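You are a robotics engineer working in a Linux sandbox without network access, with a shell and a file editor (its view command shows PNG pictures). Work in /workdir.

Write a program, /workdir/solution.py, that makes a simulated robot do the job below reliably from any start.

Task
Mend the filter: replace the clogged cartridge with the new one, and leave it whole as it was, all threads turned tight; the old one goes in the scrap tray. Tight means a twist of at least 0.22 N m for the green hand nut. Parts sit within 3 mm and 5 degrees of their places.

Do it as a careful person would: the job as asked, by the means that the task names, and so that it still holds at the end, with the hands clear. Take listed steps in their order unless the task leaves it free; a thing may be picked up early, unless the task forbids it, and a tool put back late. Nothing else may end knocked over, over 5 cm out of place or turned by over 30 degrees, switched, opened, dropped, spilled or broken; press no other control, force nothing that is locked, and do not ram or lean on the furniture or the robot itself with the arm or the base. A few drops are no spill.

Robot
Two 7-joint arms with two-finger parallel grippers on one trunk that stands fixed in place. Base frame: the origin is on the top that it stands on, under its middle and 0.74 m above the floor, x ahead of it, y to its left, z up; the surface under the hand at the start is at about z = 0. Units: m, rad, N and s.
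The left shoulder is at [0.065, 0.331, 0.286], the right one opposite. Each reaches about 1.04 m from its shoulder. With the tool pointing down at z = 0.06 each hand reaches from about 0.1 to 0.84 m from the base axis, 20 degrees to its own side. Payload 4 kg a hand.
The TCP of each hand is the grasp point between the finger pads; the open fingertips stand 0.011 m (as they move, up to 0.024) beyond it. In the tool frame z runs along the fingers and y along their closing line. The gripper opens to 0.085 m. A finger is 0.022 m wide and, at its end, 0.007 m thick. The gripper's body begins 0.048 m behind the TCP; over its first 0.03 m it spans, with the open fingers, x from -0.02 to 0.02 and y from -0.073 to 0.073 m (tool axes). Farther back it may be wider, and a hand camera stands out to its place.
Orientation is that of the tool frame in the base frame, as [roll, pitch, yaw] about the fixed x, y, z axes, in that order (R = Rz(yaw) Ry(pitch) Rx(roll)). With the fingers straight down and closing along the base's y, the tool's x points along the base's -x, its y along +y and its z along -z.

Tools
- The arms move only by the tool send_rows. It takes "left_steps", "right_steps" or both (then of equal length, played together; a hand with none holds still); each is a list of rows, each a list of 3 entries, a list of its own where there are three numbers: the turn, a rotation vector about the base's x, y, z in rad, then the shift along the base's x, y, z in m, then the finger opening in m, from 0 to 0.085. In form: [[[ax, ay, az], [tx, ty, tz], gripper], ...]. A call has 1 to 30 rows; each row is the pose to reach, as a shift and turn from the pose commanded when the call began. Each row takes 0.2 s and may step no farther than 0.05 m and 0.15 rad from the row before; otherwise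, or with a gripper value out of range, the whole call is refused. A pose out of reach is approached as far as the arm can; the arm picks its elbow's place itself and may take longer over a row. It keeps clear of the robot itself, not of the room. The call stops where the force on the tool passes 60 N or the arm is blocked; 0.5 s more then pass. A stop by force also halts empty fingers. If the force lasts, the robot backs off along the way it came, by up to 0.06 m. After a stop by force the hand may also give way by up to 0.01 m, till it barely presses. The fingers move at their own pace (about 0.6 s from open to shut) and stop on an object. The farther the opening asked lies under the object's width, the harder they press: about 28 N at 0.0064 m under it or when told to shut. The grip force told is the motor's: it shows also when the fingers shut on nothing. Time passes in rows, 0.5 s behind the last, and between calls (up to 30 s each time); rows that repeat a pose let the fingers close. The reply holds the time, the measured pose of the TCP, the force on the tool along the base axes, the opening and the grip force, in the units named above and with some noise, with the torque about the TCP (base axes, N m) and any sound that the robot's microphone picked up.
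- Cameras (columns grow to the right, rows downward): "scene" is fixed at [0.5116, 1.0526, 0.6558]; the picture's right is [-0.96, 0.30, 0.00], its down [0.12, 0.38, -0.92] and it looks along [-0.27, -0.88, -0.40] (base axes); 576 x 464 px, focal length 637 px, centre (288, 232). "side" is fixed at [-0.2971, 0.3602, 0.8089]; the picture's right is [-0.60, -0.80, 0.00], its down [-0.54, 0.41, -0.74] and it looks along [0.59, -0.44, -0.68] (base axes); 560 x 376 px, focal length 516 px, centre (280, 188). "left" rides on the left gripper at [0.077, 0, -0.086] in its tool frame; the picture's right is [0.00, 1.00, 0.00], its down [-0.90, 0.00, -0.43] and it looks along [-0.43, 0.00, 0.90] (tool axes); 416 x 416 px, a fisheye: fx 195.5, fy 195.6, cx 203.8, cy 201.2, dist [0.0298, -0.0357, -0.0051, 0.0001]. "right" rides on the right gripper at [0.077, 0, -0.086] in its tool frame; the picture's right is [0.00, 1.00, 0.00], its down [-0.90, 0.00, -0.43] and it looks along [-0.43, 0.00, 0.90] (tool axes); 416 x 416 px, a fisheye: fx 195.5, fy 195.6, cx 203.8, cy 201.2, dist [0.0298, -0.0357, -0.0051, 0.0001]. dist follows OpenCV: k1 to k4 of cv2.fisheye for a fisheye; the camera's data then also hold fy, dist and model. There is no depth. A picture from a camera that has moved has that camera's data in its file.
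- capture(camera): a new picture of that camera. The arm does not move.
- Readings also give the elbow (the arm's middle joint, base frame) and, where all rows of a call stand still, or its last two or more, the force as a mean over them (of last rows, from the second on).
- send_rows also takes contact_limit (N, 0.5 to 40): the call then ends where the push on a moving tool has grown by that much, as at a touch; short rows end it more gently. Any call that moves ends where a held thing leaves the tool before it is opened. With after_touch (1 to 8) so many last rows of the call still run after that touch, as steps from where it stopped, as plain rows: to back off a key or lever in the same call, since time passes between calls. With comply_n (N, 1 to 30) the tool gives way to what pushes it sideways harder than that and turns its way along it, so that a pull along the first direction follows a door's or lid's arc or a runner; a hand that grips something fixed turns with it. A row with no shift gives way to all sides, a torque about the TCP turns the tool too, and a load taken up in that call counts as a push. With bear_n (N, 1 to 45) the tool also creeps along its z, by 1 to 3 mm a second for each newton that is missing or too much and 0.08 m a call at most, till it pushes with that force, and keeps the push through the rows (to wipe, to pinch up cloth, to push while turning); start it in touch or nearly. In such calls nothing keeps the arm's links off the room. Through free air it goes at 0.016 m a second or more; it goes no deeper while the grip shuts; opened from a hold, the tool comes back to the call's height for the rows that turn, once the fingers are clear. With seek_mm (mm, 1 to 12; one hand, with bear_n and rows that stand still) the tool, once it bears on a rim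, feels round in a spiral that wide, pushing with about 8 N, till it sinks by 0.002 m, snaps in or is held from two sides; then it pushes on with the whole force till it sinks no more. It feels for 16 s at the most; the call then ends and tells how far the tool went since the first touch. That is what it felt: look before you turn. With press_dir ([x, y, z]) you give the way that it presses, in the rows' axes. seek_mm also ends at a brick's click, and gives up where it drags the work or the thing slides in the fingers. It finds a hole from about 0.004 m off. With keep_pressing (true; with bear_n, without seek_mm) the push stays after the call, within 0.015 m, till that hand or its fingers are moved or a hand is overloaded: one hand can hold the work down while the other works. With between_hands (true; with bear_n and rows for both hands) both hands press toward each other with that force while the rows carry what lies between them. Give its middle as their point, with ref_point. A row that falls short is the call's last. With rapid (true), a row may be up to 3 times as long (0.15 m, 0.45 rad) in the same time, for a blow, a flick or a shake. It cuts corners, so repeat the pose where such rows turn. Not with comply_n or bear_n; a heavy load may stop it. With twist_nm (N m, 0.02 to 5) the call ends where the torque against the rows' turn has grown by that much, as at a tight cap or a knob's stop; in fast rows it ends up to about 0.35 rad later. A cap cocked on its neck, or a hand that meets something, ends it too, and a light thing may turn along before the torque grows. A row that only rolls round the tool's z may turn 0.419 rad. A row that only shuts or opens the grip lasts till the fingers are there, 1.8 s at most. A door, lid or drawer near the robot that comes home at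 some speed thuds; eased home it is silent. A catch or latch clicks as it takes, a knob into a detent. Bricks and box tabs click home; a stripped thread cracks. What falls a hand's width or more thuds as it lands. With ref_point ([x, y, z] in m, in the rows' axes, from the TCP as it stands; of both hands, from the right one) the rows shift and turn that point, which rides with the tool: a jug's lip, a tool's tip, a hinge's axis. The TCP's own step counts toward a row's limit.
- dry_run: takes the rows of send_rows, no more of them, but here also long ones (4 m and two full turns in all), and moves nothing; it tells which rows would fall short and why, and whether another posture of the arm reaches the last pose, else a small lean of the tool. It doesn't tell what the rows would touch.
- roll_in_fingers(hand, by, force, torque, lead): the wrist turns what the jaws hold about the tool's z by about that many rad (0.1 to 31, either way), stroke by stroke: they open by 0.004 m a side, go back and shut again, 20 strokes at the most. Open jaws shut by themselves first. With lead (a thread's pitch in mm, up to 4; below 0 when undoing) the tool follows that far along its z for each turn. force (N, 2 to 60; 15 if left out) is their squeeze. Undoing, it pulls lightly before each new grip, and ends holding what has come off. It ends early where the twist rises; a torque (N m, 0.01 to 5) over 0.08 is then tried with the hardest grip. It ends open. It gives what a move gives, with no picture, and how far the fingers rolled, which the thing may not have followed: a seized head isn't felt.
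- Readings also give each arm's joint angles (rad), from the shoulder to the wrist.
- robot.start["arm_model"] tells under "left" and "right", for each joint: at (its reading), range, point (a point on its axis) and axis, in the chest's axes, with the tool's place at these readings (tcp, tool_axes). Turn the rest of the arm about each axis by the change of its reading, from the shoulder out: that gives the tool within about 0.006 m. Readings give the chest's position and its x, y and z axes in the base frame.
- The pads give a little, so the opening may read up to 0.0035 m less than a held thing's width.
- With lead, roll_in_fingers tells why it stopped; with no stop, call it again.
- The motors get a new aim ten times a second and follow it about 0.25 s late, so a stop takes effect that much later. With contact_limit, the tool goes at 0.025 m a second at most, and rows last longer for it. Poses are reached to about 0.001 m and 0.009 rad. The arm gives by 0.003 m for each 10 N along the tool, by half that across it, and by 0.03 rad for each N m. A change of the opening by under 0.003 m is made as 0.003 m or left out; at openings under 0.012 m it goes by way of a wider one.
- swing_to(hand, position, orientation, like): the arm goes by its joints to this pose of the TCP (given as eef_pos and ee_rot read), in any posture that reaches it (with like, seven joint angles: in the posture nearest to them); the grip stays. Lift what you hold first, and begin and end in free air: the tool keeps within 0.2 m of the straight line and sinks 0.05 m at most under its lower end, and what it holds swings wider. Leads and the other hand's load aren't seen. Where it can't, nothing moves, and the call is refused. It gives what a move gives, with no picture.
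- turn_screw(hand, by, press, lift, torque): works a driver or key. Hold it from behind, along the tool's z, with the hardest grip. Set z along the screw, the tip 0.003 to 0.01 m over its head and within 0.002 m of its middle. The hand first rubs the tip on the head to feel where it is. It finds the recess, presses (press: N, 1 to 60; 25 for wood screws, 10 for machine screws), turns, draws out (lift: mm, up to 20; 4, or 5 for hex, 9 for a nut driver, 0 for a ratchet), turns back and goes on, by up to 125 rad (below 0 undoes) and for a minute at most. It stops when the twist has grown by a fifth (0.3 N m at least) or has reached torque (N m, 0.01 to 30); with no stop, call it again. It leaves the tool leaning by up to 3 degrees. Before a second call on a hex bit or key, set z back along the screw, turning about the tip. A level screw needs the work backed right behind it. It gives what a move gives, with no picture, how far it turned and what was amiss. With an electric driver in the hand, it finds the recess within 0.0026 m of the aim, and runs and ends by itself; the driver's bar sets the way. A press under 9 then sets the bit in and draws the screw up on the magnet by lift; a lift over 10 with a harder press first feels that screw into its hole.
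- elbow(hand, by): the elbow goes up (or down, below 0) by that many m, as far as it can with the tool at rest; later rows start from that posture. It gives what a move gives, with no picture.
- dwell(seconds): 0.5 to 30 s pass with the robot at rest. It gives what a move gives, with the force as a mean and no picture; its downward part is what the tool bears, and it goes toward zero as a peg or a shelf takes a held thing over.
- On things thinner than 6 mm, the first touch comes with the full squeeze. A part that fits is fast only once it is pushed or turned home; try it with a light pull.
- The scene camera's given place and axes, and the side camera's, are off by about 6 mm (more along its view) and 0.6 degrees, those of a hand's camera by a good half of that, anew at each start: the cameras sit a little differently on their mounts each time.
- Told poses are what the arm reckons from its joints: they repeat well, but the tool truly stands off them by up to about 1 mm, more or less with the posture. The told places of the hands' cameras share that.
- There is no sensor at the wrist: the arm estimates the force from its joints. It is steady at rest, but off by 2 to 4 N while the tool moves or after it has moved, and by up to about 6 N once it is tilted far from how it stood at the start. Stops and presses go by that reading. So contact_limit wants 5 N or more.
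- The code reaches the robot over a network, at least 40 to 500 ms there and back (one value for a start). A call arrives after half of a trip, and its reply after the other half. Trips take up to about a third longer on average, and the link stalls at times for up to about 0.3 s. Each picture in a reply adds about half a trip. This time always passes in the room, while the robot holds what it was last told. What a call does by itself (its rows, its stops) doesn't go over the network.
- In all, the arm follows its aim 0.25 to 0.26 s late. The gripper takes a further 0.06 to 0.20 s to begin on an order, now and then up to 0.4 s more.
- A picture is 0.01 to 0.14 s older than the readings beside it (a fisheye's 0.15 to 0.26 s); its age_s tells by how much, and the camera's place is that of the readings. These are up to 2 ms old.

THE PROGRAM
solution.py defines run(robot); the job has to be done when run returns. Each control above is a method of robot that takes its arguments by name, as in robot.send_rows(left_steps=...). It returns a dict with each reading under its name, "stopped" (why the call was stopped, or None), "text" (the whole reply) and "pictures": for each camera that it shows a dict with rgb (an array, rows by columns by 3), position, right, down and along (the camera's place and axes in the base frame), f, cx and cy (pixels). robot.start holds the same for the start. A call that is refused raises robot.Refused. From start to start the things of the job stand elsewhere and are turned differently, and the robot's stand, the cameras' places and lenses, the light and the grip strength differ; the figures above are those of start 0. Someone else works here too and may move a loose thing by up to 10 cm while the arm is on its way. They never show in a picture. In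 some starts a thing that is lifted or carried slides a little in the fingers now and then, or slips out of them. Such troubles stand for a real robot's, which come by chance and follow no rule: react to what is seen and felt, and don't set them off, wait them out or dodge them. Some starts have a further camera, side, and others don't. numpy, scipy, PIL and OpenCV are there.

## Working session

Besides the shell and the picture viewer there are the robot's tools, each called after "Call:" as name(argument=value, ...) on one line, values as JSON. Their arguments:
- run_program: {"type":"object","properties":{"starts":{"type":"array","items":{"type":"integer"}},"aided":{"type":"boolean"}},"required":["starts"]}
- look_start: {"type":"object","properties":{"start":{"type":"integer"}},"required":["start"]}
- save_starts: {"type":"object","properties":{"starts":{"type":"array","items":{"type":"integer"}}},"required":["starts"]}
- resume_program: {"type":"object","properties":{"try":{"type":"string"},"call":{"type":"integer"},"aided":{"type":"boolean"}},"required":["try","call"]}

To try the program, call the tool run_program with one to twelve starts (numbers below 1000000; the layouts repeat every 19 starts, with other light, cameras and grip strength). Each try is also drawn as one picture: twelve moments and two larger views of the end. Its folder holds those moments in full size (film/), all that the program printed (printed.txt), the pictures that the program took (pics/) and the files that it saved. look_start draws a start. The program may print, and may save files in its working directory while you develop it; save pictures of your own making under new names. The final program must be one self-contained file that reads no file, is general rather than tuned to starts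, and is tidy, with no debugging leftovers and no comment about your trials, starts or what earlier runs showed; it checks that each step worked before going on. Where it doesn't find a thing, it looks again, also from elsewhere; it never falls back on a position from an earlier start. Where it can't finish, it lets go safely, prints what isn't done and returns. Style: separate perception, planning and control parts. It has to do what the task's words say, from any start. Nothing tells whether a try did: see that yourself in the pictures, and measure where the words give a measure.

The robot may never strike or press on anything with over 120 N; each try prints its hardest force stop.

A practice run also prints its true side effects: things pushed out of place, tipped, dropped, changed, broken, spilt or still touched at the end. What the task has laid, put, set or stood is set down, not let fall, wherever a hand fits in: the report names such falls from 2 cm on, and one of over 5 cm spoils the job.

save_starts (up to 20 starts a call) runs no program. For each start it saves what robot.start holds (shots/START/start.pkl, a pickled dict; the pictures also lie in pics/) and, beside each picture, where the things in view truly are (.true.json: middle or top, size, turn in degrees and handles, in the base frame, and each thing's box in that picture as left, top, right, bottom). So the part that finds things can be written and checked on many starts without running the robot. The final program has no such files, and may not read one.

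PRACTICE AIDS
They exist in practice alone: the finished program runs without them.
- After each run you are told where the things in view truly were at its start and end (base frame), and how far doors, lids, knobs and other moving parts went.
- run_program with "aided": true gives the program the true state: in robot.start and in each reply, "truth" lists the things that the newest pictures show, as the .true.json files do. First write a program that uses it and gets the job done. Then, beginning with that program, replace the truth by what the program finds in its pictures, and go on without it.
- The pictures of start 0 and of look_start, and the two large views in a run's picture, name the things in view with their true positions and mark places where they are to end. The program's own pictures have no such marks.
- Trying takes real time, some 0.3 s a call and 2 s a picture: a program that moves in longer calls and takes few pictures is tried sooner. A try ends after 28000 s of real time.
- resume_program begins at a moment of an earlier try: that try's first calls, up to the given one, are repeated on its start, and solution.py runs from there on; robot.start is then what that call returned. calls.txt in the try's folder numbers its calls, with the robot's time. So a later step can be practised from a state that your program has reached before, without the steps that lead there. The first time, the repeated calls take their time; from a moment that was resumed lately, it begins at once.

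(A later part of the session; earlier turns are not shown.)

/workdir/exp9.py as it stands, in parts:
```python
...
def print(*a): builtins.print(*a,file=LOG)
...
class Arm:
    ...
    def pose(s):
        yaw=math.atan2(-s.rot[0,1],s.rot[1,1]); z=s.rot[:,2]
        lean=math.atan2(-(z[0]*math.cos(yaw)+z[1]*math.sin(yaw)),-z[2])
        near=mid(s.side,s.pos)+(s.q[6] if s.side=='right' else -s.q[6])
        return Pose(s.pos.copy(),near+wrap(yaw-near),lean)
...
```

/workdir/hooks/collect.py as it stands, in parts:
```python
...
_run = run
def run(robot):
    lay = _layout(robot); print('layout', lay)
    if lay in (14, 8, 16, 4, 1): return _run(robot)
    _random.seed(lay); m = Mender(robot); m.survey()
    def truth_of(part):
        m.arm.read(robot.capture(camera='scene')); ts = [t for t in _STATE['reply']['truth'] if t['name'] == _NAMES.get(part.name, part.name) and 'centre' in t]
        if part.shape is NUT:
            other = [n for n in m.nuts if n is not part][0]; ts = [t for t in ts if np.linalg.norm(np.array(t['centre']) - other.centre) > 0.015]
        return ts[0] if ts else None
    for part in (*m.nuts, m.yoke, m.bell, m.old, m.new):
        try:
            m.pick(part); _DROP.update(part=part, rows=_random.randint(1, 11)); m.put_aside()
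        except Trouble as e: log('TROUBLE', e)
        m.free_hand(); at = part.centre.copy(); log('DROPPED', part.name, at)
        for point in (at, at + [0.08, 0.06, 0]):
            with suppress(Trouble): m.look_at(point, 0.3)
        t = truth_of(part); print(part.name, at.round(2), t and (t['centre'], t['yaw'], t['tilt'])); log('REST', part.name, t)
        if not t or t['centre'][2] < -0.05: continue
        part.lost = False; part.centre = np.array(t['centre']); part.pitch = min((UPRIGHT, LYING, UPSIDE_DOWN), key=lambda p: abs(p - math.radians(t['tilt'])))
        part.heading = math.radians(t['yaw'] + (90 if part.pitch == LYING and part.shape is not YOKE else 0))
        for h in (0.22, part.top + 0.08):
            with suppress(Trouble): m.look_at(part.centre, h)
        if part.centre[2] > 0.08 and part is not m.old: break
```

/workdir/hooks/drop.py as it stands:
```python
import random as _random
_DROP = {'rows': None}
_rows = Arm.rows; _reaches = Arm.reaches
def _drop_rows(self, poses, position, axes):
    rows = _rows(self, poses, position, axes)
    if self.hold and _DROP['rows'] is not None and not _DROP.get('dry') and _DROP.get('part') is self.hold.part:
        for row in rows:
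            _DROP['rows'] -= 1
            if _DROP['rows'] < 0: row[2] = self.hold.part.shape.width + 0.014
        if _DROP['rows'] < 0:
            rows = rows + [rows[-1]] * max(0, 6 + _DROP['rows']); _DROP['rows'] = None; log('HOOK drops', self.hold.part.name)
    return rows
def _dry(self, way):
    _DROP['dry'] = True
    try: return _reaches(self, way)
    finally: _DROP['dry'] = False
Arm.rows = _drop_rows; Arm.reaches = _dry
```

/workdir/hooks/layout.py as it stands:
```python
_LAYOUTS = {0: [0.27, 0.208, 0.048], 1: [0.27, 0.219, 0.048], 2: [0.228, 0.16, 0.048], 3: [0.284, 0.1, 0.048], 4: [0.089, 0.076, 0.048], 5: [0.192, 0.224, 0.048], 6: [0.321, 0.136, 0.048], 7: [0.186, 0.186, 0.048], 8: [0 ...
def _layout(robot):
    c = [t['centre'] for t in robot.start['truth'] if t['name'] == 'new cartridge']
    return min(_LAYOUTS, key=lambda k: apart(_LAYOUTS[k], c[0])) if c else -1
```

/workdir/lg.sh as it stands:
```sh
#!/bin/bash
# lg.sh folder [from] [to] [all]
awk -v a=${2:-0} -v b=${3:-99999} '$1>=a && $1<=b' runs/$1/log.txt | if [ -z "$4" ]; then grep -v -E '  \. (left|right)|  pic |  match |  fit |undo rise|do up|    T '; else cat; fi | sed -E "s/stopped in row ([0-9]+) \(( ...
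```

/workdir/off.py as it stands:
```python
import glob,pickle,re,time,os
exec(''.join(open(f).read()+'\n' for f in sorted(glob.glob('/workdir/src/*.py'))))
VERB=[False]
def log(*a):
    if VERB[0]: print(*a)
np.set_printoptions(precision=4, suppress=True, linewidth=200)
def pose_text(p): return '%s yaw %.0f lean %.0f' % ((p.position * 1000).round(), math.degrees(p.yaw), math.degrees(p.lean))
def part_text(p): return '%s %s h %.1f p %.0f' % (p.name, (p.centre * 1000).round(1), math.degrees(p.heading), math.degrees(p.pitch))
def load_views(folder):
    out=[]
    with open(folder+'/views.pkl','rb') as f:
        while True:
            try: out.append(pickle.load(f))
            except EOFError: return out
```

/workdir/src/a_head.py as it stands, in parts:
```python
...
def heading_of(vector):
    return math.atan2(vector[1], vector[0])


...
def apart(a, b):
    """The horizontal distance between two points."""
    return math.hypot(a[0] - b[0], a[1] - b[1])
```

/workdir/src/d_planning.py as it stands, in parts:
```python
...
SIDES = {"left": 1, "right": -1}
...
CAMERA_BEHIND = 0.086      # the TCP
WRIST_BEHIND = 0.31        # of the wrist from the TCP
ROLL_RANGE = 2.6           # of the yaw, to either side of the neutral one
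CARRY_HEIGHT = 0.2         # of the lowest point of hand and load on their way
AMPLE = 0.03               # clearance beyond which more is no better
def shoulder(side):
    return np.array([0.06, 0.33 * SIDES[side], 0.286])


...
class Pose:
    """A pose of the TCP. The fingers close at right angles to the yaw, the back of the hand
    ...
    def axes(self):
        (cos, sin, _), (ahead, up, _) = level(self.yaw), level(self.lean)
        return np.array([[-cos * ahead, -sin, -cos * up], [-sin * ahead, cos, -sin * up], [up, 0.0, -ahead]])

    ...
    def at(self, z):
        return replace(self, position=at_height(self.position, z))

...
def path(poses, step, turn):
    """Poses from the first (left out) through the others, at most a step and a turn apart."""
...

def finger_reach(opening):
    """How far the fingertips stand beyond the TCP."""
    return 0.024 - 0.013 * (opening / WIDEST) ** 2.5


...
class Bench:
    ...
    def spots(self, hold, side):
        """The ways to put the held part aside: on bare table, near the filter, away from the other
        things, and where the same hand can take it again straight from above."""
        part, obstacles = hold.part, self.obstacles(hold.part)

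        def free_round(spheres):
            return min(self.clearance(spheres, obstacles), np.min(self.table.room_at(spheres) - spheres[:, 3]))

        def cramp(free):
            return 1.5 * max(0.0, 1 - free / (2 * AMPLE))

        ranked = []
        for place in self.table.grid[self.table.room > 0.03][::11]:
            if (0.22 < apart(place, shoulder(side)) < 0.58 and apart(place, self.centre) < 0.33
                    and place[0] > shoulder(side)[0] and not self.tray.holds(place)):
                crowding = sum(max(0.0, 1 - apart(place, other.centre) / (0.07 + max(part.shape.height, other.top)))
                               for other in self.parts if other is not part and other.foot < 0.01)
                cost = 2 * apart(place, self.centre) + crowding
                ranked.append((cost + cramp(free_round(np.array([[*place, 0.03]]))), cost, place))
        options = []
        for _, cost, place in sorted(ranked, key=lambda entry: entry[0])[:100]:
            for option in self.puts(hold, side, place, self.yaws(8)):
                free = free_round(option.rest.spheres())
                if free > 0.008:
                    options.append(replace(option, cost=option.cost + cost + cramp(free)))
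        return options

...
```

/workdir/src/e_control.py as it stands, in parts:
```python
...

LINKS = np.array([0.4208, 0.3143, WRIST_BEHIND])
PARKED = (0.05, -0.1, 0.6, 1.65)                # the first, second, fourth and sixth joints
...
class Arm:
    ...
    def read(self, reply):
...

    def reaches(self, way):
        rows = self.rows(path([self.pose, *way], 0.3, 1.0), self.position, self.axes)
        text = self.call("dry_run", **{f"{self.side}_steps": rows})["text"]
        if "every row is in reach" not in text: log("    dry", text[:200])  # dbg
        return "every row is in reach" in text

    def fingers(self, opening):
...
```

```bash
cd /workdir; W=150 ./lg.sh 014_start39 690 1000 all | sed -E 's/elb \[[^]]*\]//; s/ q7 [-0-9.]*//' | grep -v "match\|fit \|pic \|  \. left" | grep -v "T clamp\|T filter\|T new\|T clog\|T scrap" | awk '/do up/{printf "%s/%s ", $(NF-3), $(NF-1); next} /T green/{printf "(%s) ", $(NF-2); next} {print ""; print}' | cut -c1-900; grep -h -i "crack\|sound" runs/014*/log.txt | sed -E 's/.*(sound|Sound)/\1/' | cut -c1-60 | sort | uniq -c
```

```text
(-159.0) 0.19/35.3 (-39.0) 0.06/35.3 (80.0) 0.16/35.3 (-160.0) 0.12/35.3 (-161.0) (-41.0) 0.15/35.3 (79.0) 0.00/35.3 (61.0) 0.08/35.3 (44.0) 0.25/35.3 (27.0) 0.04/35.3 (9.0) 0.09/35.3 (-8.0) 0.28/35.3 (-25.0) 0.00/35.3 (-42.0) 0.12/35.3 (-59.0) 0.18/35.3 (-76.0) 0.35/35.3 (-93.0) 0.35/35.3 (-110.0) 0.67/35.3 0.30/34.4 0.01/30.4 (-125.0) 0.83/30.7 (-129.0) 0.91/34.1 
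 788.7   sight right nut [188.7  14.1 165. ] h 90.0 p 0 -> right nut [188.5  14.6 165. ] h 19.9 p 0

 788.7 STEP screw on the left nut

 788.7   go the left nut left cost 0.15 [309.7 -19.   26. ] yaw 45 lean 0 3

 790.6     elbow [-0.0479  0.1839  0.666 ]

 800.5   sight left nut [309.7 -19.   13. ] h -16.5 p 0 -> left nut [309.8 -18.5  13. ] h -15.1 p 0
(-45.0) 
 806.6   in hand left nut [309.8 -18.5  13. ] h -15.1 p 0 -> left nut [309.3 -17.8  13. ] h -16.2 p 0

 806.6   go the filter left cost 0.44 [189.5 125.9 185.9] yaw 105 lean 0 3
(-56.0) (4.0) (4.0) (4.0) (4.0) 
 817.6   lower short -1.1 TOUCH
(-99.0) 0.26/34.4 (21.0) 0.11/34.4 (140.0) 0.34/34.4 (-101.0) 0.14/34.4 (18.0) 0.02/34.1 (136.0) 0.01/34.1 (-105.0) 0.13/33.5 (13.0) 0.17/33.2 (122.0) 0.17/30.4 (105.0) 0.20/30.4 (88.0) 0.19/30.4 (71.0) 0.05/30.4 (53.0) 0.12/30.4 (37.0) 0.17/30.4 (19.0) 0.23/30.4 (2.0) 0.24/30.4 (-14.0) 0.40/30.4 (-31.0) 0.24/30.4 (-47.0) 0.66/30.7 (-64.0) 0.86/30.7 (-79.0) 0.91/31.3 (-80.0) 0.75/34.4 
 948.7   sight left nut [188.7 126.1 165. ] h 90.0 p 0 -> left nut [188.1 125.8 165. ] h 5.3 p 0

 948.7 STEP check that the right nut is tight

 948.7   go the right nut left cost 0.75 [188.5  14.6 178. ] yaw 75 lean 0 3

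 950.0     elbow [0.267 0.416 0.642]

 955.0   sight right nut [188.5  14.6 165. ] h 19.9 p 0 -> right nut [188.2  13.8 165. ] h 25.0 p 0
0.07/32.5 1.06/31.9 0.72/34.7 
 966.3   sight right nut [188.7  14.1 165. ] h 90.0 p 0 -> right nut [188.   13.7 165. ] h 19.1 p 0

 966.3 STEP check that the left nut is tight

 966.3   go the left nut left cost 0.81 [188.1 125.8 178. ] yaw 120 lean 0 3

 967.7     elbow [0.2481 0.3001 0.661 ]

 973.6   sight left nut [188.1 125.8 165. ] h 5.3 p 0 -> left nut [188.7 126.1 165. ] h 9.8 p 0
0.04/31.3 (-84.0) 0.95/32.5 0.62/35.3 
 985.5   sight left nut [188.7 126.1 165. ] h 90.0 p 0 -> left nut [188.7 126.5 165. ] h 6.9 p 0

 985.5 STEP check that the clogged cartridge is in the tray

 985.5   go a lookout left cost 0.01 [126.4 -88.1 330. ] yaw 90 lean 0 3

 989.6   sight clogged cartridge [ 125.8 -165.2   52. ] h 119.9 p 0 -> clogged cartridge [ 126.5 -165.1   52. ] h 119.9 p 0
```

```bash
cd /workdir && W=230 ./lg.sh 014_start84 470 575 | head -40; echo; W=170 ./lg.sh 014_start84 470 530 all | sed -E 's/ q7 [-0-9.]*//; s/tw [-0-9.]*//; s/gf [-0-9.]*//' | grep -v "match\|fit \|pic " | tail -32
```

```text
 476.8   lower short -0.3 TOUCH
 479.6   sight clogged cartridge [183.  142.3  52. ] h 74.9 p 0 -> clogged cartridge [182.4 141.8  52. ] h 74.9 p 0
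 479.6 STEP fit the new cartridge
 488.1   go the new cartridge left cost 0.79 [ 157.  -244.9   83. ] yaw 180 lean 0 3
 494.6   sight new cartridge [ 157.  -244.9   48. ] h 0.0 p 0 -> new cartridge [ 157.3 -244.5   48. ] h 0.0 p 0
 500.5   in hand new cartridge [ 157.3 -244.5   48. ] h 0.0 p 0 -> new cartridge [ 157.  -243.3   48. ] h 0.0 p 0
 500.5   go the filter left cost 0.37 [109.8 -69.1 123.5] yaw 105 lean -0 3
 504.6 TROUBLE the new cartridge slipped out of the fingers
 506.9   go a lookout left cost 0.01 [128.2 -60.6 300. ] yaw 90 lean 0 3
 510.4   go a lookout left cost 0.01 [191.7 -90.9 220. ] yaw 120 lean 0 3
 513.7   go a lookout left cost 0.05 [  62.8 -103.2  220. ] yaw 30 lean 0 3
 518.8   found new cartridge [  -4.9 -136.4   48. ] h -0.0 p 0
 518.8   go the new cartridge left cost 0.52 [  -4.9 -136.4   83. ] yaw 75 lean 0 3
 520.4     elbow [0.178  0.1609 0.6521]
 524.9   sight new cartridge [  -4.9 -136.4   48. ] h -0.0 p 0 -> None
 524.9   go a lookout left cost 0.05 [ 61.8 -98.  300. ] yaw 30 lean 0 3
 529.0   go a lookout left cost 0.01 [103.2 -21.4 220. ] yaw 90 lean 0 3
 533.5   go a lookout left cost 0.00 [ 85.2 -59.4 300. ] yaw 90 lean 0 3
 536.5   go a lookout left cost 0.01 [192.7 -91.7 220. ] yaw 120 lean 0 3
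 540.2   go a lookout left cost 0.01 [156.7 -69.7 300. ] yaw 120 lean 0 3
 543.3   go a lookout left cost 0.01 [ 94.7 114.  300. ] yaw 90 lean 0 3
 546.9 TROUBLE the left arm did not get where it was sent (stopped in row 8 (left hand): the arm was blocked (upper arm on something outside); the commanded pose is now the measured one)
 548.7   go a lookout left cost 0.05 [ 61.8 -98.  300. ] yaw 30 lean 0 3
 552.8   go a lookout left cost 0.04 [137.7 -33.8 220. ] yaw 60 lean 0 3
 556.4   go a lookout left cost 0.01 [190.7 -89.7 220. ] yaw 120 lean 0 3
 560.6   found new cartridge [ 225.2 -152.3   48. ] h -0.0 p 0
 560.6 TROUBLE no hand gets to the new cartridge
 563.0 TROUBLE no hand gets to the new cartridge
 565.0 TROUBLE no hand gets to the new cartridge
 567.1 TROUBLE no hand gets to the new cartridge

 500.5         . left [ 156.9 -244.5   83.5] yaw 180 lean -0 gap 41.0  F [-1.2, -0.3, -2.5]  elb [0.15 0.02 0.56]  
 500.5         T new cartridge [0.156, -0.245, 0.048] yaw 153.0 tilt 0
 500.5   in hand new cartridge [ 157.3 -244.5   48. ] h 0.0 p 0 -> new cartridge [ 157.  -243.3   48. ] h 0.0 p 0
 500.5   go the filter left cost 0.37 [109.8 -69.1 123.5] yaw 105 lean -0 3
 502.7         . left [ 157.4 -244.5  291.5] yaw 180 lean -0 gap 41.0  F [1.5, -0.5, -3.3]  elb [0.14 0.07 0.61]  
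 502.7         T new cartridge [0.157, -0.244, 0.256] yaw 153.0 tilt 0
 504.6         . left [ 128.1 -137.6  291.4] yaw 134 lean 0 gap 30.4  F [1.0, -1.6, -0.4]  elb [0.14 0.17 0.67] stopped in row 7 (left hand): the 
 504.6         T new cartridge [-0.043, -0.175, 0.022] yaw 154.0 tilt 90
 504.6 TROUBLE the new cartridge slipped out of the fingers
 506.0         . left [ 127.9 -137.5  291.4] yaw 134 lean -0 gap 55.1  F [1.1, -1.4, -0.4]  elb [0.14 0.17 0.67]  
 506.0         T new cartridge [-0.045, -0.167, 0.02] yaw 160.0 tilt 90
 506.9         . left [ 127.9 -137.5  291.4] yaw 134 lean -0 gap 55.1  F [1.0, -1.4, -0.5]  elb [0.14 0.17 0.67]  
 506.9   go a lookout left cost 0.01 [128.2 -60.6 300. ] yaw 90 lean 0 3
 508.0         . left [ 127.9 -137.5  291.4] yaw 134 lean -0 gap 55.1  F [1.0, -1.5, -0.4]  elb [0.14 0.17 0.67]  
 510.4         . left [128.2 -60.5 300.1] yaw 90 lean 0 gap 85.1  F [-0.9, -0.9, -0.8]  elb [0.13 0.24 0.69]  
 510.4   go a lookout left cost 0.01 [191.7 -90.9 220. ] yaw 120 lean 0 3
 511.7         . left [128.2 -60.6 300.2] yaw 90 lean 0 gap 85.1  F [-1.0, -0.9, -0.7]  elb [0.13 0.24 0.69]  
 513.7         . left [191.8 -90.2 219.7] yaw 120 lean 0 gap 85.1  F [-1.1, -0.7, -0.3]  elb [0.17 0.19 0.67]  
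 513.7   go a lookout left cost 0.05 [  62.8 -103.2  220. ] yaw 30 lean 0 3
 515.0         . left [192.2 -90.7 219.7] yaw 120 lean 0 gap 85.1  F [-1.0, -1.1, 0.2]  elb [0.17 0.19 0.67]  
 518.8         . left [  62.2 -103.1  219.9] yaw 30 lean -0 gap 85.1  F [-1.1, -0.6, -1.7]  elb [0.18 0.16 0.65]  
 518.8   found new cartridge [  -4.9 -136.4   48. ] h -0.0 p 0
 518.8   go the new cartridge left cost 0.52 [  -4.9 -136.4   83. ] yaw 75 lean 0 3
 520.4         . left [  62.3 -103.2  220.1] yaw 30 lean -0 gap 85.1  F [0.0, -1.5, -2.7]  elb [0.18 0.16 0.65]  
 520.4     elbow [0.178  0.1609 0.6521]
 521.8         . left [  62.1 -103.   219.8] yaw 30 lean -0 gap 85.1  F [0.4, 0.2, -1.7]  elb [0.14 0.17 0.67]  
 524.9         . left [  -4.9 -136.3  143. ] yaw 75 lean -0 gap 60.4  F [0.5, -2.2, -0.1]  elb [0.08 0.1  0.64]  
 524.9   sight new cartridge [  -4.9 -136.4   48. ] h -0.0 p 0 -> None
 524.9   go a lookout left cost 0.05 [ 61.8 -98.  300. ] yaw 30 lean 0 3
 526.3         . left [  -3.9 -136.6  211.6] yaw 75 lean 0 gap 60.4  F [-0.8, -2.5, -2.8]  elb [0.08 0.13 0.66]  
 529.0         . left [ 61.  -97.9 300.2] yaw 30 lean -0 gap 85.1  F [-0.5, -2.5, -0.1]  elb [0.12 0.2  0.68]  
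 529.0   go a lookout left cost 0.01 [103.2 -21.4 220. ] yaw 90 lean 0 3
```

View /workdir/runs/014_start84/film.png

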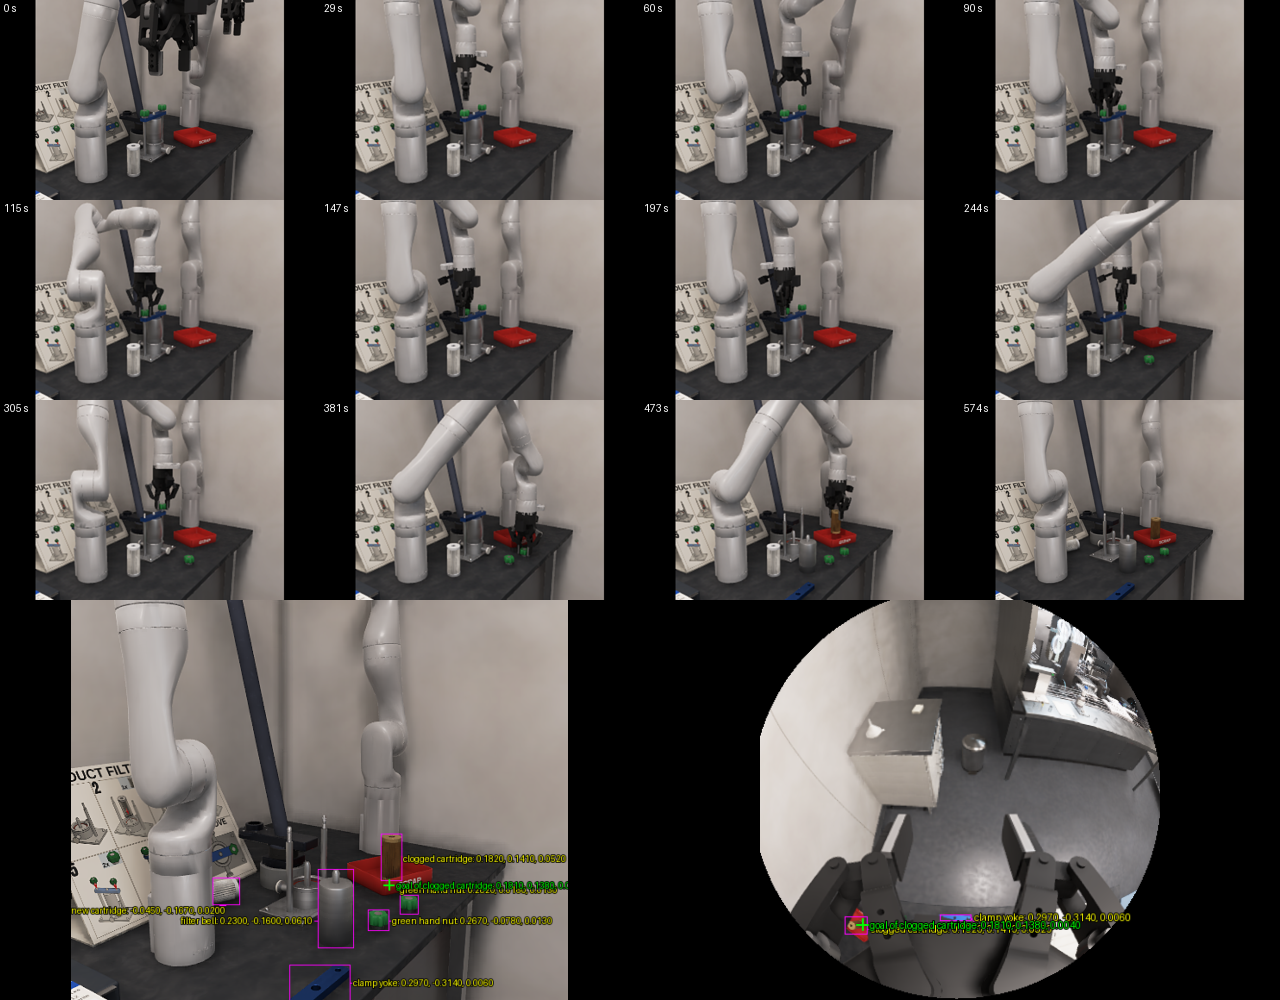

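```bash
cd /workdir && grep -n "TROUBLE" runs/014_start42/log.txt runs/014_start54/log.txt | cut -c1-150; f(){ W=150 ./lg.sh $1 $2 $3 all | sed -E 's/ q7 [-0-9.]*//; s/tw [-0-9.]*//; s/gf [-0-9.]*//; s/elb \[[^]]*\]//; s/F \[[^]]*\]//' | grep -v "match\|fit \|pic "; }; for t in $(grep "slipped" runs/014_start42/log.txt | awk '{print int($1)}'); do f 014_start42 $((t-9)) $((t+2)) | tail -12; echo; done; for t in $(grep "slipped" runs/014_start54/log.txt | awk '{print int($1)}'); do f 014_start54 $((t-9)) $((t+2)) | tail -12; echo; done;  W=170 ./lg.sh 014_start84 540 548 all | grep "\. left" | cut -c1-170
```

```text
runs/014_start42/log.txt:506: 591.0 TROUBLE the bell slipped out of the fingers
runs/014_start42/log.txt:538: 615.6 TROUBLE the bell slipped out of the fingers
runs/014_start54/log.txt:528: 584.3 TROUBLE the fingers met something on their way to the yoke
runs/014_start54/log.txt:678: 712.0 TROUBLE the yoke cannot be taken upright
runs/014_start54/log.txt:699: 733.7 TROUBLE the yoke slipped out of the fingers
 585.7         . left [  77.5 -141.    84.8] yaw 135 lean -0 gap 75.1      
 586.8         . left [  78.6 -141.6   85.2] yaw 135 lean 0 gap 75.1      
 588.7         . left [  78.7 -141.6   85.1] yaw 135 lean 0 gap 55.6      
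 588.7         T filter bell [0.078, -0.141, 0.061] yaw -91.0 tilt 0
 588.7   in hand bell [  78.2 -141.    50. ] h 135.1 p 0 -> None
 588.7   go the filter left cost 0.91 [189.1  19.  125.1] yaw 135 lean 0 3
 591.0         . left [  78.4 -141.1  200.2] yaw 135 lean 0 gap 43.9     stopped in ro
 591.0         T filter bell [0.087, -0.14, 0.061] yaw -96.0 tilt 0
 591.0 TROUBLE the bell slipped out of the fingers
 592.5         . left [  78.6 -141.1  199.7] yaw 135 lean 0 gap 69.1      

 610.1         . left [  86.7 -139.8   84.6] yaw 120 lean -0 gap 75.1      
 611.2         . left [  86.9 -141.4   85.2] yaw 120 lean 0 gap 75.1      
 612.8         . left [  87.1 -141.5   85.2] yaw 120 lean 0 gap 55.9      
 612.8         T filter bell [0.086, -0.14, 0.061] yaw -96.0 tilt 0
 612.8   in hand bell [  86.9 -140.6   50. ] h 0.0 p 0 -> bell [  86.4 -142.    50. ] h 0.0 p 0
 612.8   go the filter left cost 0.93 [189.3  20.1 125.2] yaw 120 lean 0 3
 615.6         . left [  86.8 -141.   295.3] yaw 120 lean 0 gap 43.9     stopped in ro
 615.6         T filter bell [0.071, -0.151, 0.061] yaw -86.0 tilt 0
 615.6 TROUBLE the bell slipped out of the fingers

 724.0         . left [280.4 361.5  87.8] yaw 315 lean 17 gap 46.4      
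 724.0   sight yoke [279.7 362.6   6. ] h -45.1 p 0 -> yoke [279.9 362.1   6. ] h -45.0 p 0
 727.6         . left [280.3 362.4  27. ] yaw 315 lean 17 gap 46.4      
 728.6         . left [280.1 361.4  28.2] yaw 315 lean 17 gap 46.4      
 730.0         . left [280.  361.5  28.1] yaw 315 lean 17 gap 26.1      
 730.0   in hand yoke [279.9 362.1   6. ] h -45.0 p 0 -> yoke [280.2 362.3   6. ] h -45.0 p 0
 730.0   go a free spot left cost 0.72 [278.8 360.2  28.1] yaw 315 lean 17 3
 733.7         . left [280.3 361.4 233.4] yaw 315 lean 17 gap 16.4     stopped in row 6
 733.7         T clamp yoke [0.237, 0.327, 0.006] yaw -22.0 tilt 180
 733.7 TROUBLE the yoke slipped out of the fingers

 540.2         . left [193.1 -92.1 220.1] yaw 120 lean 0 gap 85.1 gf 0.1 F [0.3, -2.5, -1.6] tw -0.060 elb [0.14 0.18 0.67] q7 -0.283  
 541.5         . left [193.  -92.1 220.2] yaw 120 lean 0 gap 85.1 gf 0.0 F [0.3, -2.5, -1.7] tw -0.070 elb [0.14 0.18 0.67] q7 -0.283  
 543.3         . left [156.5 -69.  299.9] yaw 120 lean 0 gap 85.1 gf 0.0 F [-0.7, -0.6, -1.3] tw -0.080 elb [0.11 0.23 0.69] q7 -0.346  
 544.7         . left [156.5 -69.  299.7] yaw 120 lean 0 gap 85.1 gf 0.0 F [-0.7, -0.6, -1.3] tw -0.080 elb [0.11 0.23 0.69] q7 -0.346  
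 546.9         . left [ 95.1 112.6 293.7] yaw 90 lean -1 gap 85.1 gf 0.0 F [-0.5, -1.9, -1.3] tw -0.050 elb [0.03 0.4  0.7 ] q7 0.262 stopped in row 8 (left hand): the ar
 547.9         . left [ 95.1 112.3 293.8] yaw 90 lean -1 gap 85.1 gf 0.0 F [-0.6, -1.9, -1.2] tw -0.050 elb [0.03 0.4  0.7 ] q7 0.262  
```

```bash
cd /workdir && W=170 ./lg.sh 014_start54 560 790 | cut -c1-150 | head -60
```

```text
 572.1   lower short 0.1 TOUCH
 575.0   sight bell [189.   70.9  90. ] h 135.0 p 0 -> bell [189.5  70.9  90. ] h 135.0 p 0
 575.0 STEP fit the yoke
 575.0   go the yoke left cost 0.03 [295.  378.2  25.5] yaw 225 lean 0 3
 580.8   sight yoke [295.  378.2   6. ] h 225.3 p 0 -> yoke [295.  377.7   6. ] h 225.4 p 0
 584.3 TROUBLE the fingers met something on their way to the yoke
 587.5   go a lookout left cost 0.02 [228.3 339.2 300. ] yaw 210 lean 0 3
 590.3   go a lookout left cost 0.08 [194.4 426.4 220. ] yaw 120 lean 0 3
 596.7   found yoke [235.4 360.1   6. ] h 45.4 p 0
 596.7   go the yoke left cost 2.23 [235.8 360.6  27.5] yaw 225 lean -17 3
 598.0     elbow [-0.0928  0.456   0.657 ]
 606.5   sight yoke [235.4 360.1   6. ] h 45.4 p 0 -> yoke [234.7 359.9   6. ] h 45.2 p 0
 612.5   in hand yoke [234.7 359.9   6. ] h 45.2 p 0 -> yoke [232.7 358.7   6. ] h 45.4 p 0
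 612.5   go a free spot left cost 0.72 [280.5 358.6  27.3] yaw 135 lean -17 3
 629.0   lower short -0.0 TOUCH
 631.9   sight yoke [279.  360.9   6. ] h -45.0 p 0 -> yoke [278.5 360.9   6. ] h -45.0 p 0
 631.9   go the yoke left cost 2.31 [279.  360.5  27.5] yaw 135 lean -17 3
 636.0   sight yoke [278.5 360.9   6. ] h -45.0 p 0 -> yoke [278.2 361.1   6. ] h -45.1 p 0
 642.0   in hand yoke [278.2 361.1   6. ] h -45.1 p 0 -> yoke [279.7 361.5   6. ] h -44.9 p 0
 642.0   go a free spot left cost 0.72 [278.7 360.3  27.6] yaw 135 lean -17 3
 656.0   lower short -0.1 TOUCH
 658.7   sight yoke [279.  360.9   6. ] h -45.0 p 0 -> yoke [278.1 361.2   6. ] h -45.3 p 0
 658.7   go the yoke left cost 2.30 [278.6 360.7  27.5] yaw 135 lean -17 3
 662.7   sight yoke [278.1 361.2   6. ] h -45.3 p 0 -> yoke [277.7 361.6   6. ] h -45.3 p 0
 668.7   in hand yoke [277.7 361.6   6. ] h -45.3 p 0 -> None
 668.7   go a free spot left cost 0.72 [279.5 360.1  27.5] yaw 135 lean -17 3
 682.8   lower short 0.0 TOUCH
 685.5   sight yoke [279.  360.9   6. ] h -45.0 p 0 -> yoke [278.8 361.3   6. ] h -44.6 p 0
 685.5   go the yoke left cost 2.31 [279.2 360.9  27.5] yaw 135 lean -17 3
 689.4   sight yoke [278.8 361.3   6. ] h -44.6 p 0 -> yoke [279.3 361.1   6. ] h -44.6 p 0
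 695.3   in hand yoke [279.3 361.1   6. ] h -44.6 p 0 -> None
 695.3   go a free spot left cost 0.72 [279.8 360.9  28. ] yaw 135 lean -17 3
 709.4   lower short 0.1 TOUCH
 712.0   sight yoke [279.  360.9   6. ] h -45.0 p 0 -> yoke [279.7 362.6   6. ] h -45.1 p 0
 712.0 TROUBLE the yoke cannot be taken upright
 715.5   go the yoke left cost 2.31 [280.2 362.1  27.5] yaw 315 lean 17 3
 724.0   sight yoke [279.7 362.6   6. ] h -45.1 p 0 -> yoke [279.9 362.1   6. ] h -45.0 p 0
 730.0   in hand yoke [279.9 362.1   6. ] h -45.0 p 0 -> yoke [280.2 362.3   6. ] h -45.0 p 0
 730.0   go a free spot left cost 0.72 [278.8 360.2  28.1] yaw 315 lean 17 3
 733.7 TROUBLE the yoke slipped out of the fingers
 736.0   go a lookout left cost 0.05 [213.6 399.9 300. ] yaw 150 lean 0 3
 743.5   go a lookout left cost 0.08 [199.8 260.7 220. ] yaw 240 lean 0 3
 746.4     elbow [-0.0839  0.4971  0.644 ]
 752.6   found yoke [237.1 328.5   6. ] h 158.5 p 0
 761.4   go the yoke right cost 0.58 [237.1 328.5  25.5] yaw 159 lean 0 3
 769.1   sight yoke [237.1 328.5   6. ] h 158.5 p 0 -> yoke [236.5 326.9   6. ] h 158.1 p 0
 774.8   in hand yoke [236.5 326.9   6. ] h 158.1 p 0 -> yoke [237.1 327.8   6. ] h 158.0 p 0
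 774.8   go the filter right cost 0.87 [189.3  69.8 166.5] yaw 270 lean -0 3
 787.9   lower short 0.2 TOUCH
```

```bash
cd /workdir && python - <<'E'
p='src/d_planning.py'; s=open(p).read()
s=s.replace("if (0.22 < apart(place, shoulder(side)) < 0.58","if (0.28 < apart(place, shoulder(side)) < 0.58")
s=s.replace('''def finger_reach(opening):''','''def elbow_out(side, pose):
    """How far the upper arm leans back out of the robot's width, where there may be a wall."""
    wrist = pose.position - WRIST_BEHIND * pose.axes[:, 2] - shoulder(side)
    span = np.linalg.norm(wrist)
    bend = math.acos(min(1.0, (UPPER_ARM ** 2 + span ** 2 - FOREARM ** 2) / (2 * UPPER_ARM * span)))
    back = max(0.0, UPPER_ARM * math.sin(bend - math.acos(wrist[2] / span)))
    return -back * SIDES[side] * math.sin(heading_of(wrist))


def finger_reach(opening):''')
s=s.replace('''WRIST_BEHIND = 0.31        # of the wrist from the TCP
''','''WRIST_BEHIND = 0.31        # of the wrist from the TCP
UPPER_ARM, FOREARM = 0.4208, 0.3143
''')
open(p,'w').write(s)
p='src/e_control.py'; s=open(p).read()
s=s.replace("LINKS = np.array([0.4208, 0.3143, WRIST_BEHIND])","LINKS = np.array([UPPER_ARM, FOREARM, WRIST_BEHIND])")
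s=s.replace('''    def reaches(self, way):
''','''    def reaches(self, way):
        """Whether the arm can go this way, with its elbow no farther out than need be."""
        out = max(elbow_out(self.side, pose) for pose in path(way[:1] + way, 0.03, 0.3))
        if out > max(0.04, elbow_out(self.side, self.pose.at(way[0].position[2])) + 0.005):
            return False
''')
open(p,'w').write(s)
p='hooks/collect.py'; s=open(p).read()
s=s.replace("    if lay in (14, 8, 16, 4, 1): return _run(robot)\n","")
s=s.replace("m.arm.read(robot.capture(camera='scene')); ts = [t for t in _STATE['reply']['truth'] if","m.arm.read(robot.dwell(seconds=1)); T = _STATE['reply']['truth'] + robot.capture(camera='scene').get('truth', []); ts = [t for t in T if")
s=s.replace("print(part.name, at.round(2), t and (t['centre'], t['yaw'], t['tilt']))","print(part.name[:5], at[:2].round(2), t and (t['centre'], t['tilt']))")
open(p,'w').write(s)
E
grep -n "truth" dbg.py | head -3; python - <<'E'
from off import *
for p in ([0.095,0.113,0.294],[0.189,0.126,0.238],[0.189,0.07,0.36],[0.183,0.0,0.36],[0.31,0.214,0.4]):
    print(p, round(elbow_out('left',Pose(np.array(p),0)),3))
E
python build.py debug hooks/layout.py hooks/drop.py hooks/collect.py
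```

```text
2:_LOG = open('log.txt', 'w', buffering=1); _T0 = _time.time(); _STATE = {'clock': 0, 'truth': {}, 'n': 0, 'reply': None}
13:    for t in reply.get('truth', []) or []:
16:        if row not in _STATE['truth']:
[0.095, 0.113, 0.294] 0.079
[0.189, 0.126, 0.238] 0.026
[0.189, 0.07, 0.36] 0.02
[0.183, 0.0, 0.36] 0.0
[0.31, 0.214, 0.4] 0.016
debug 1409 lines
```

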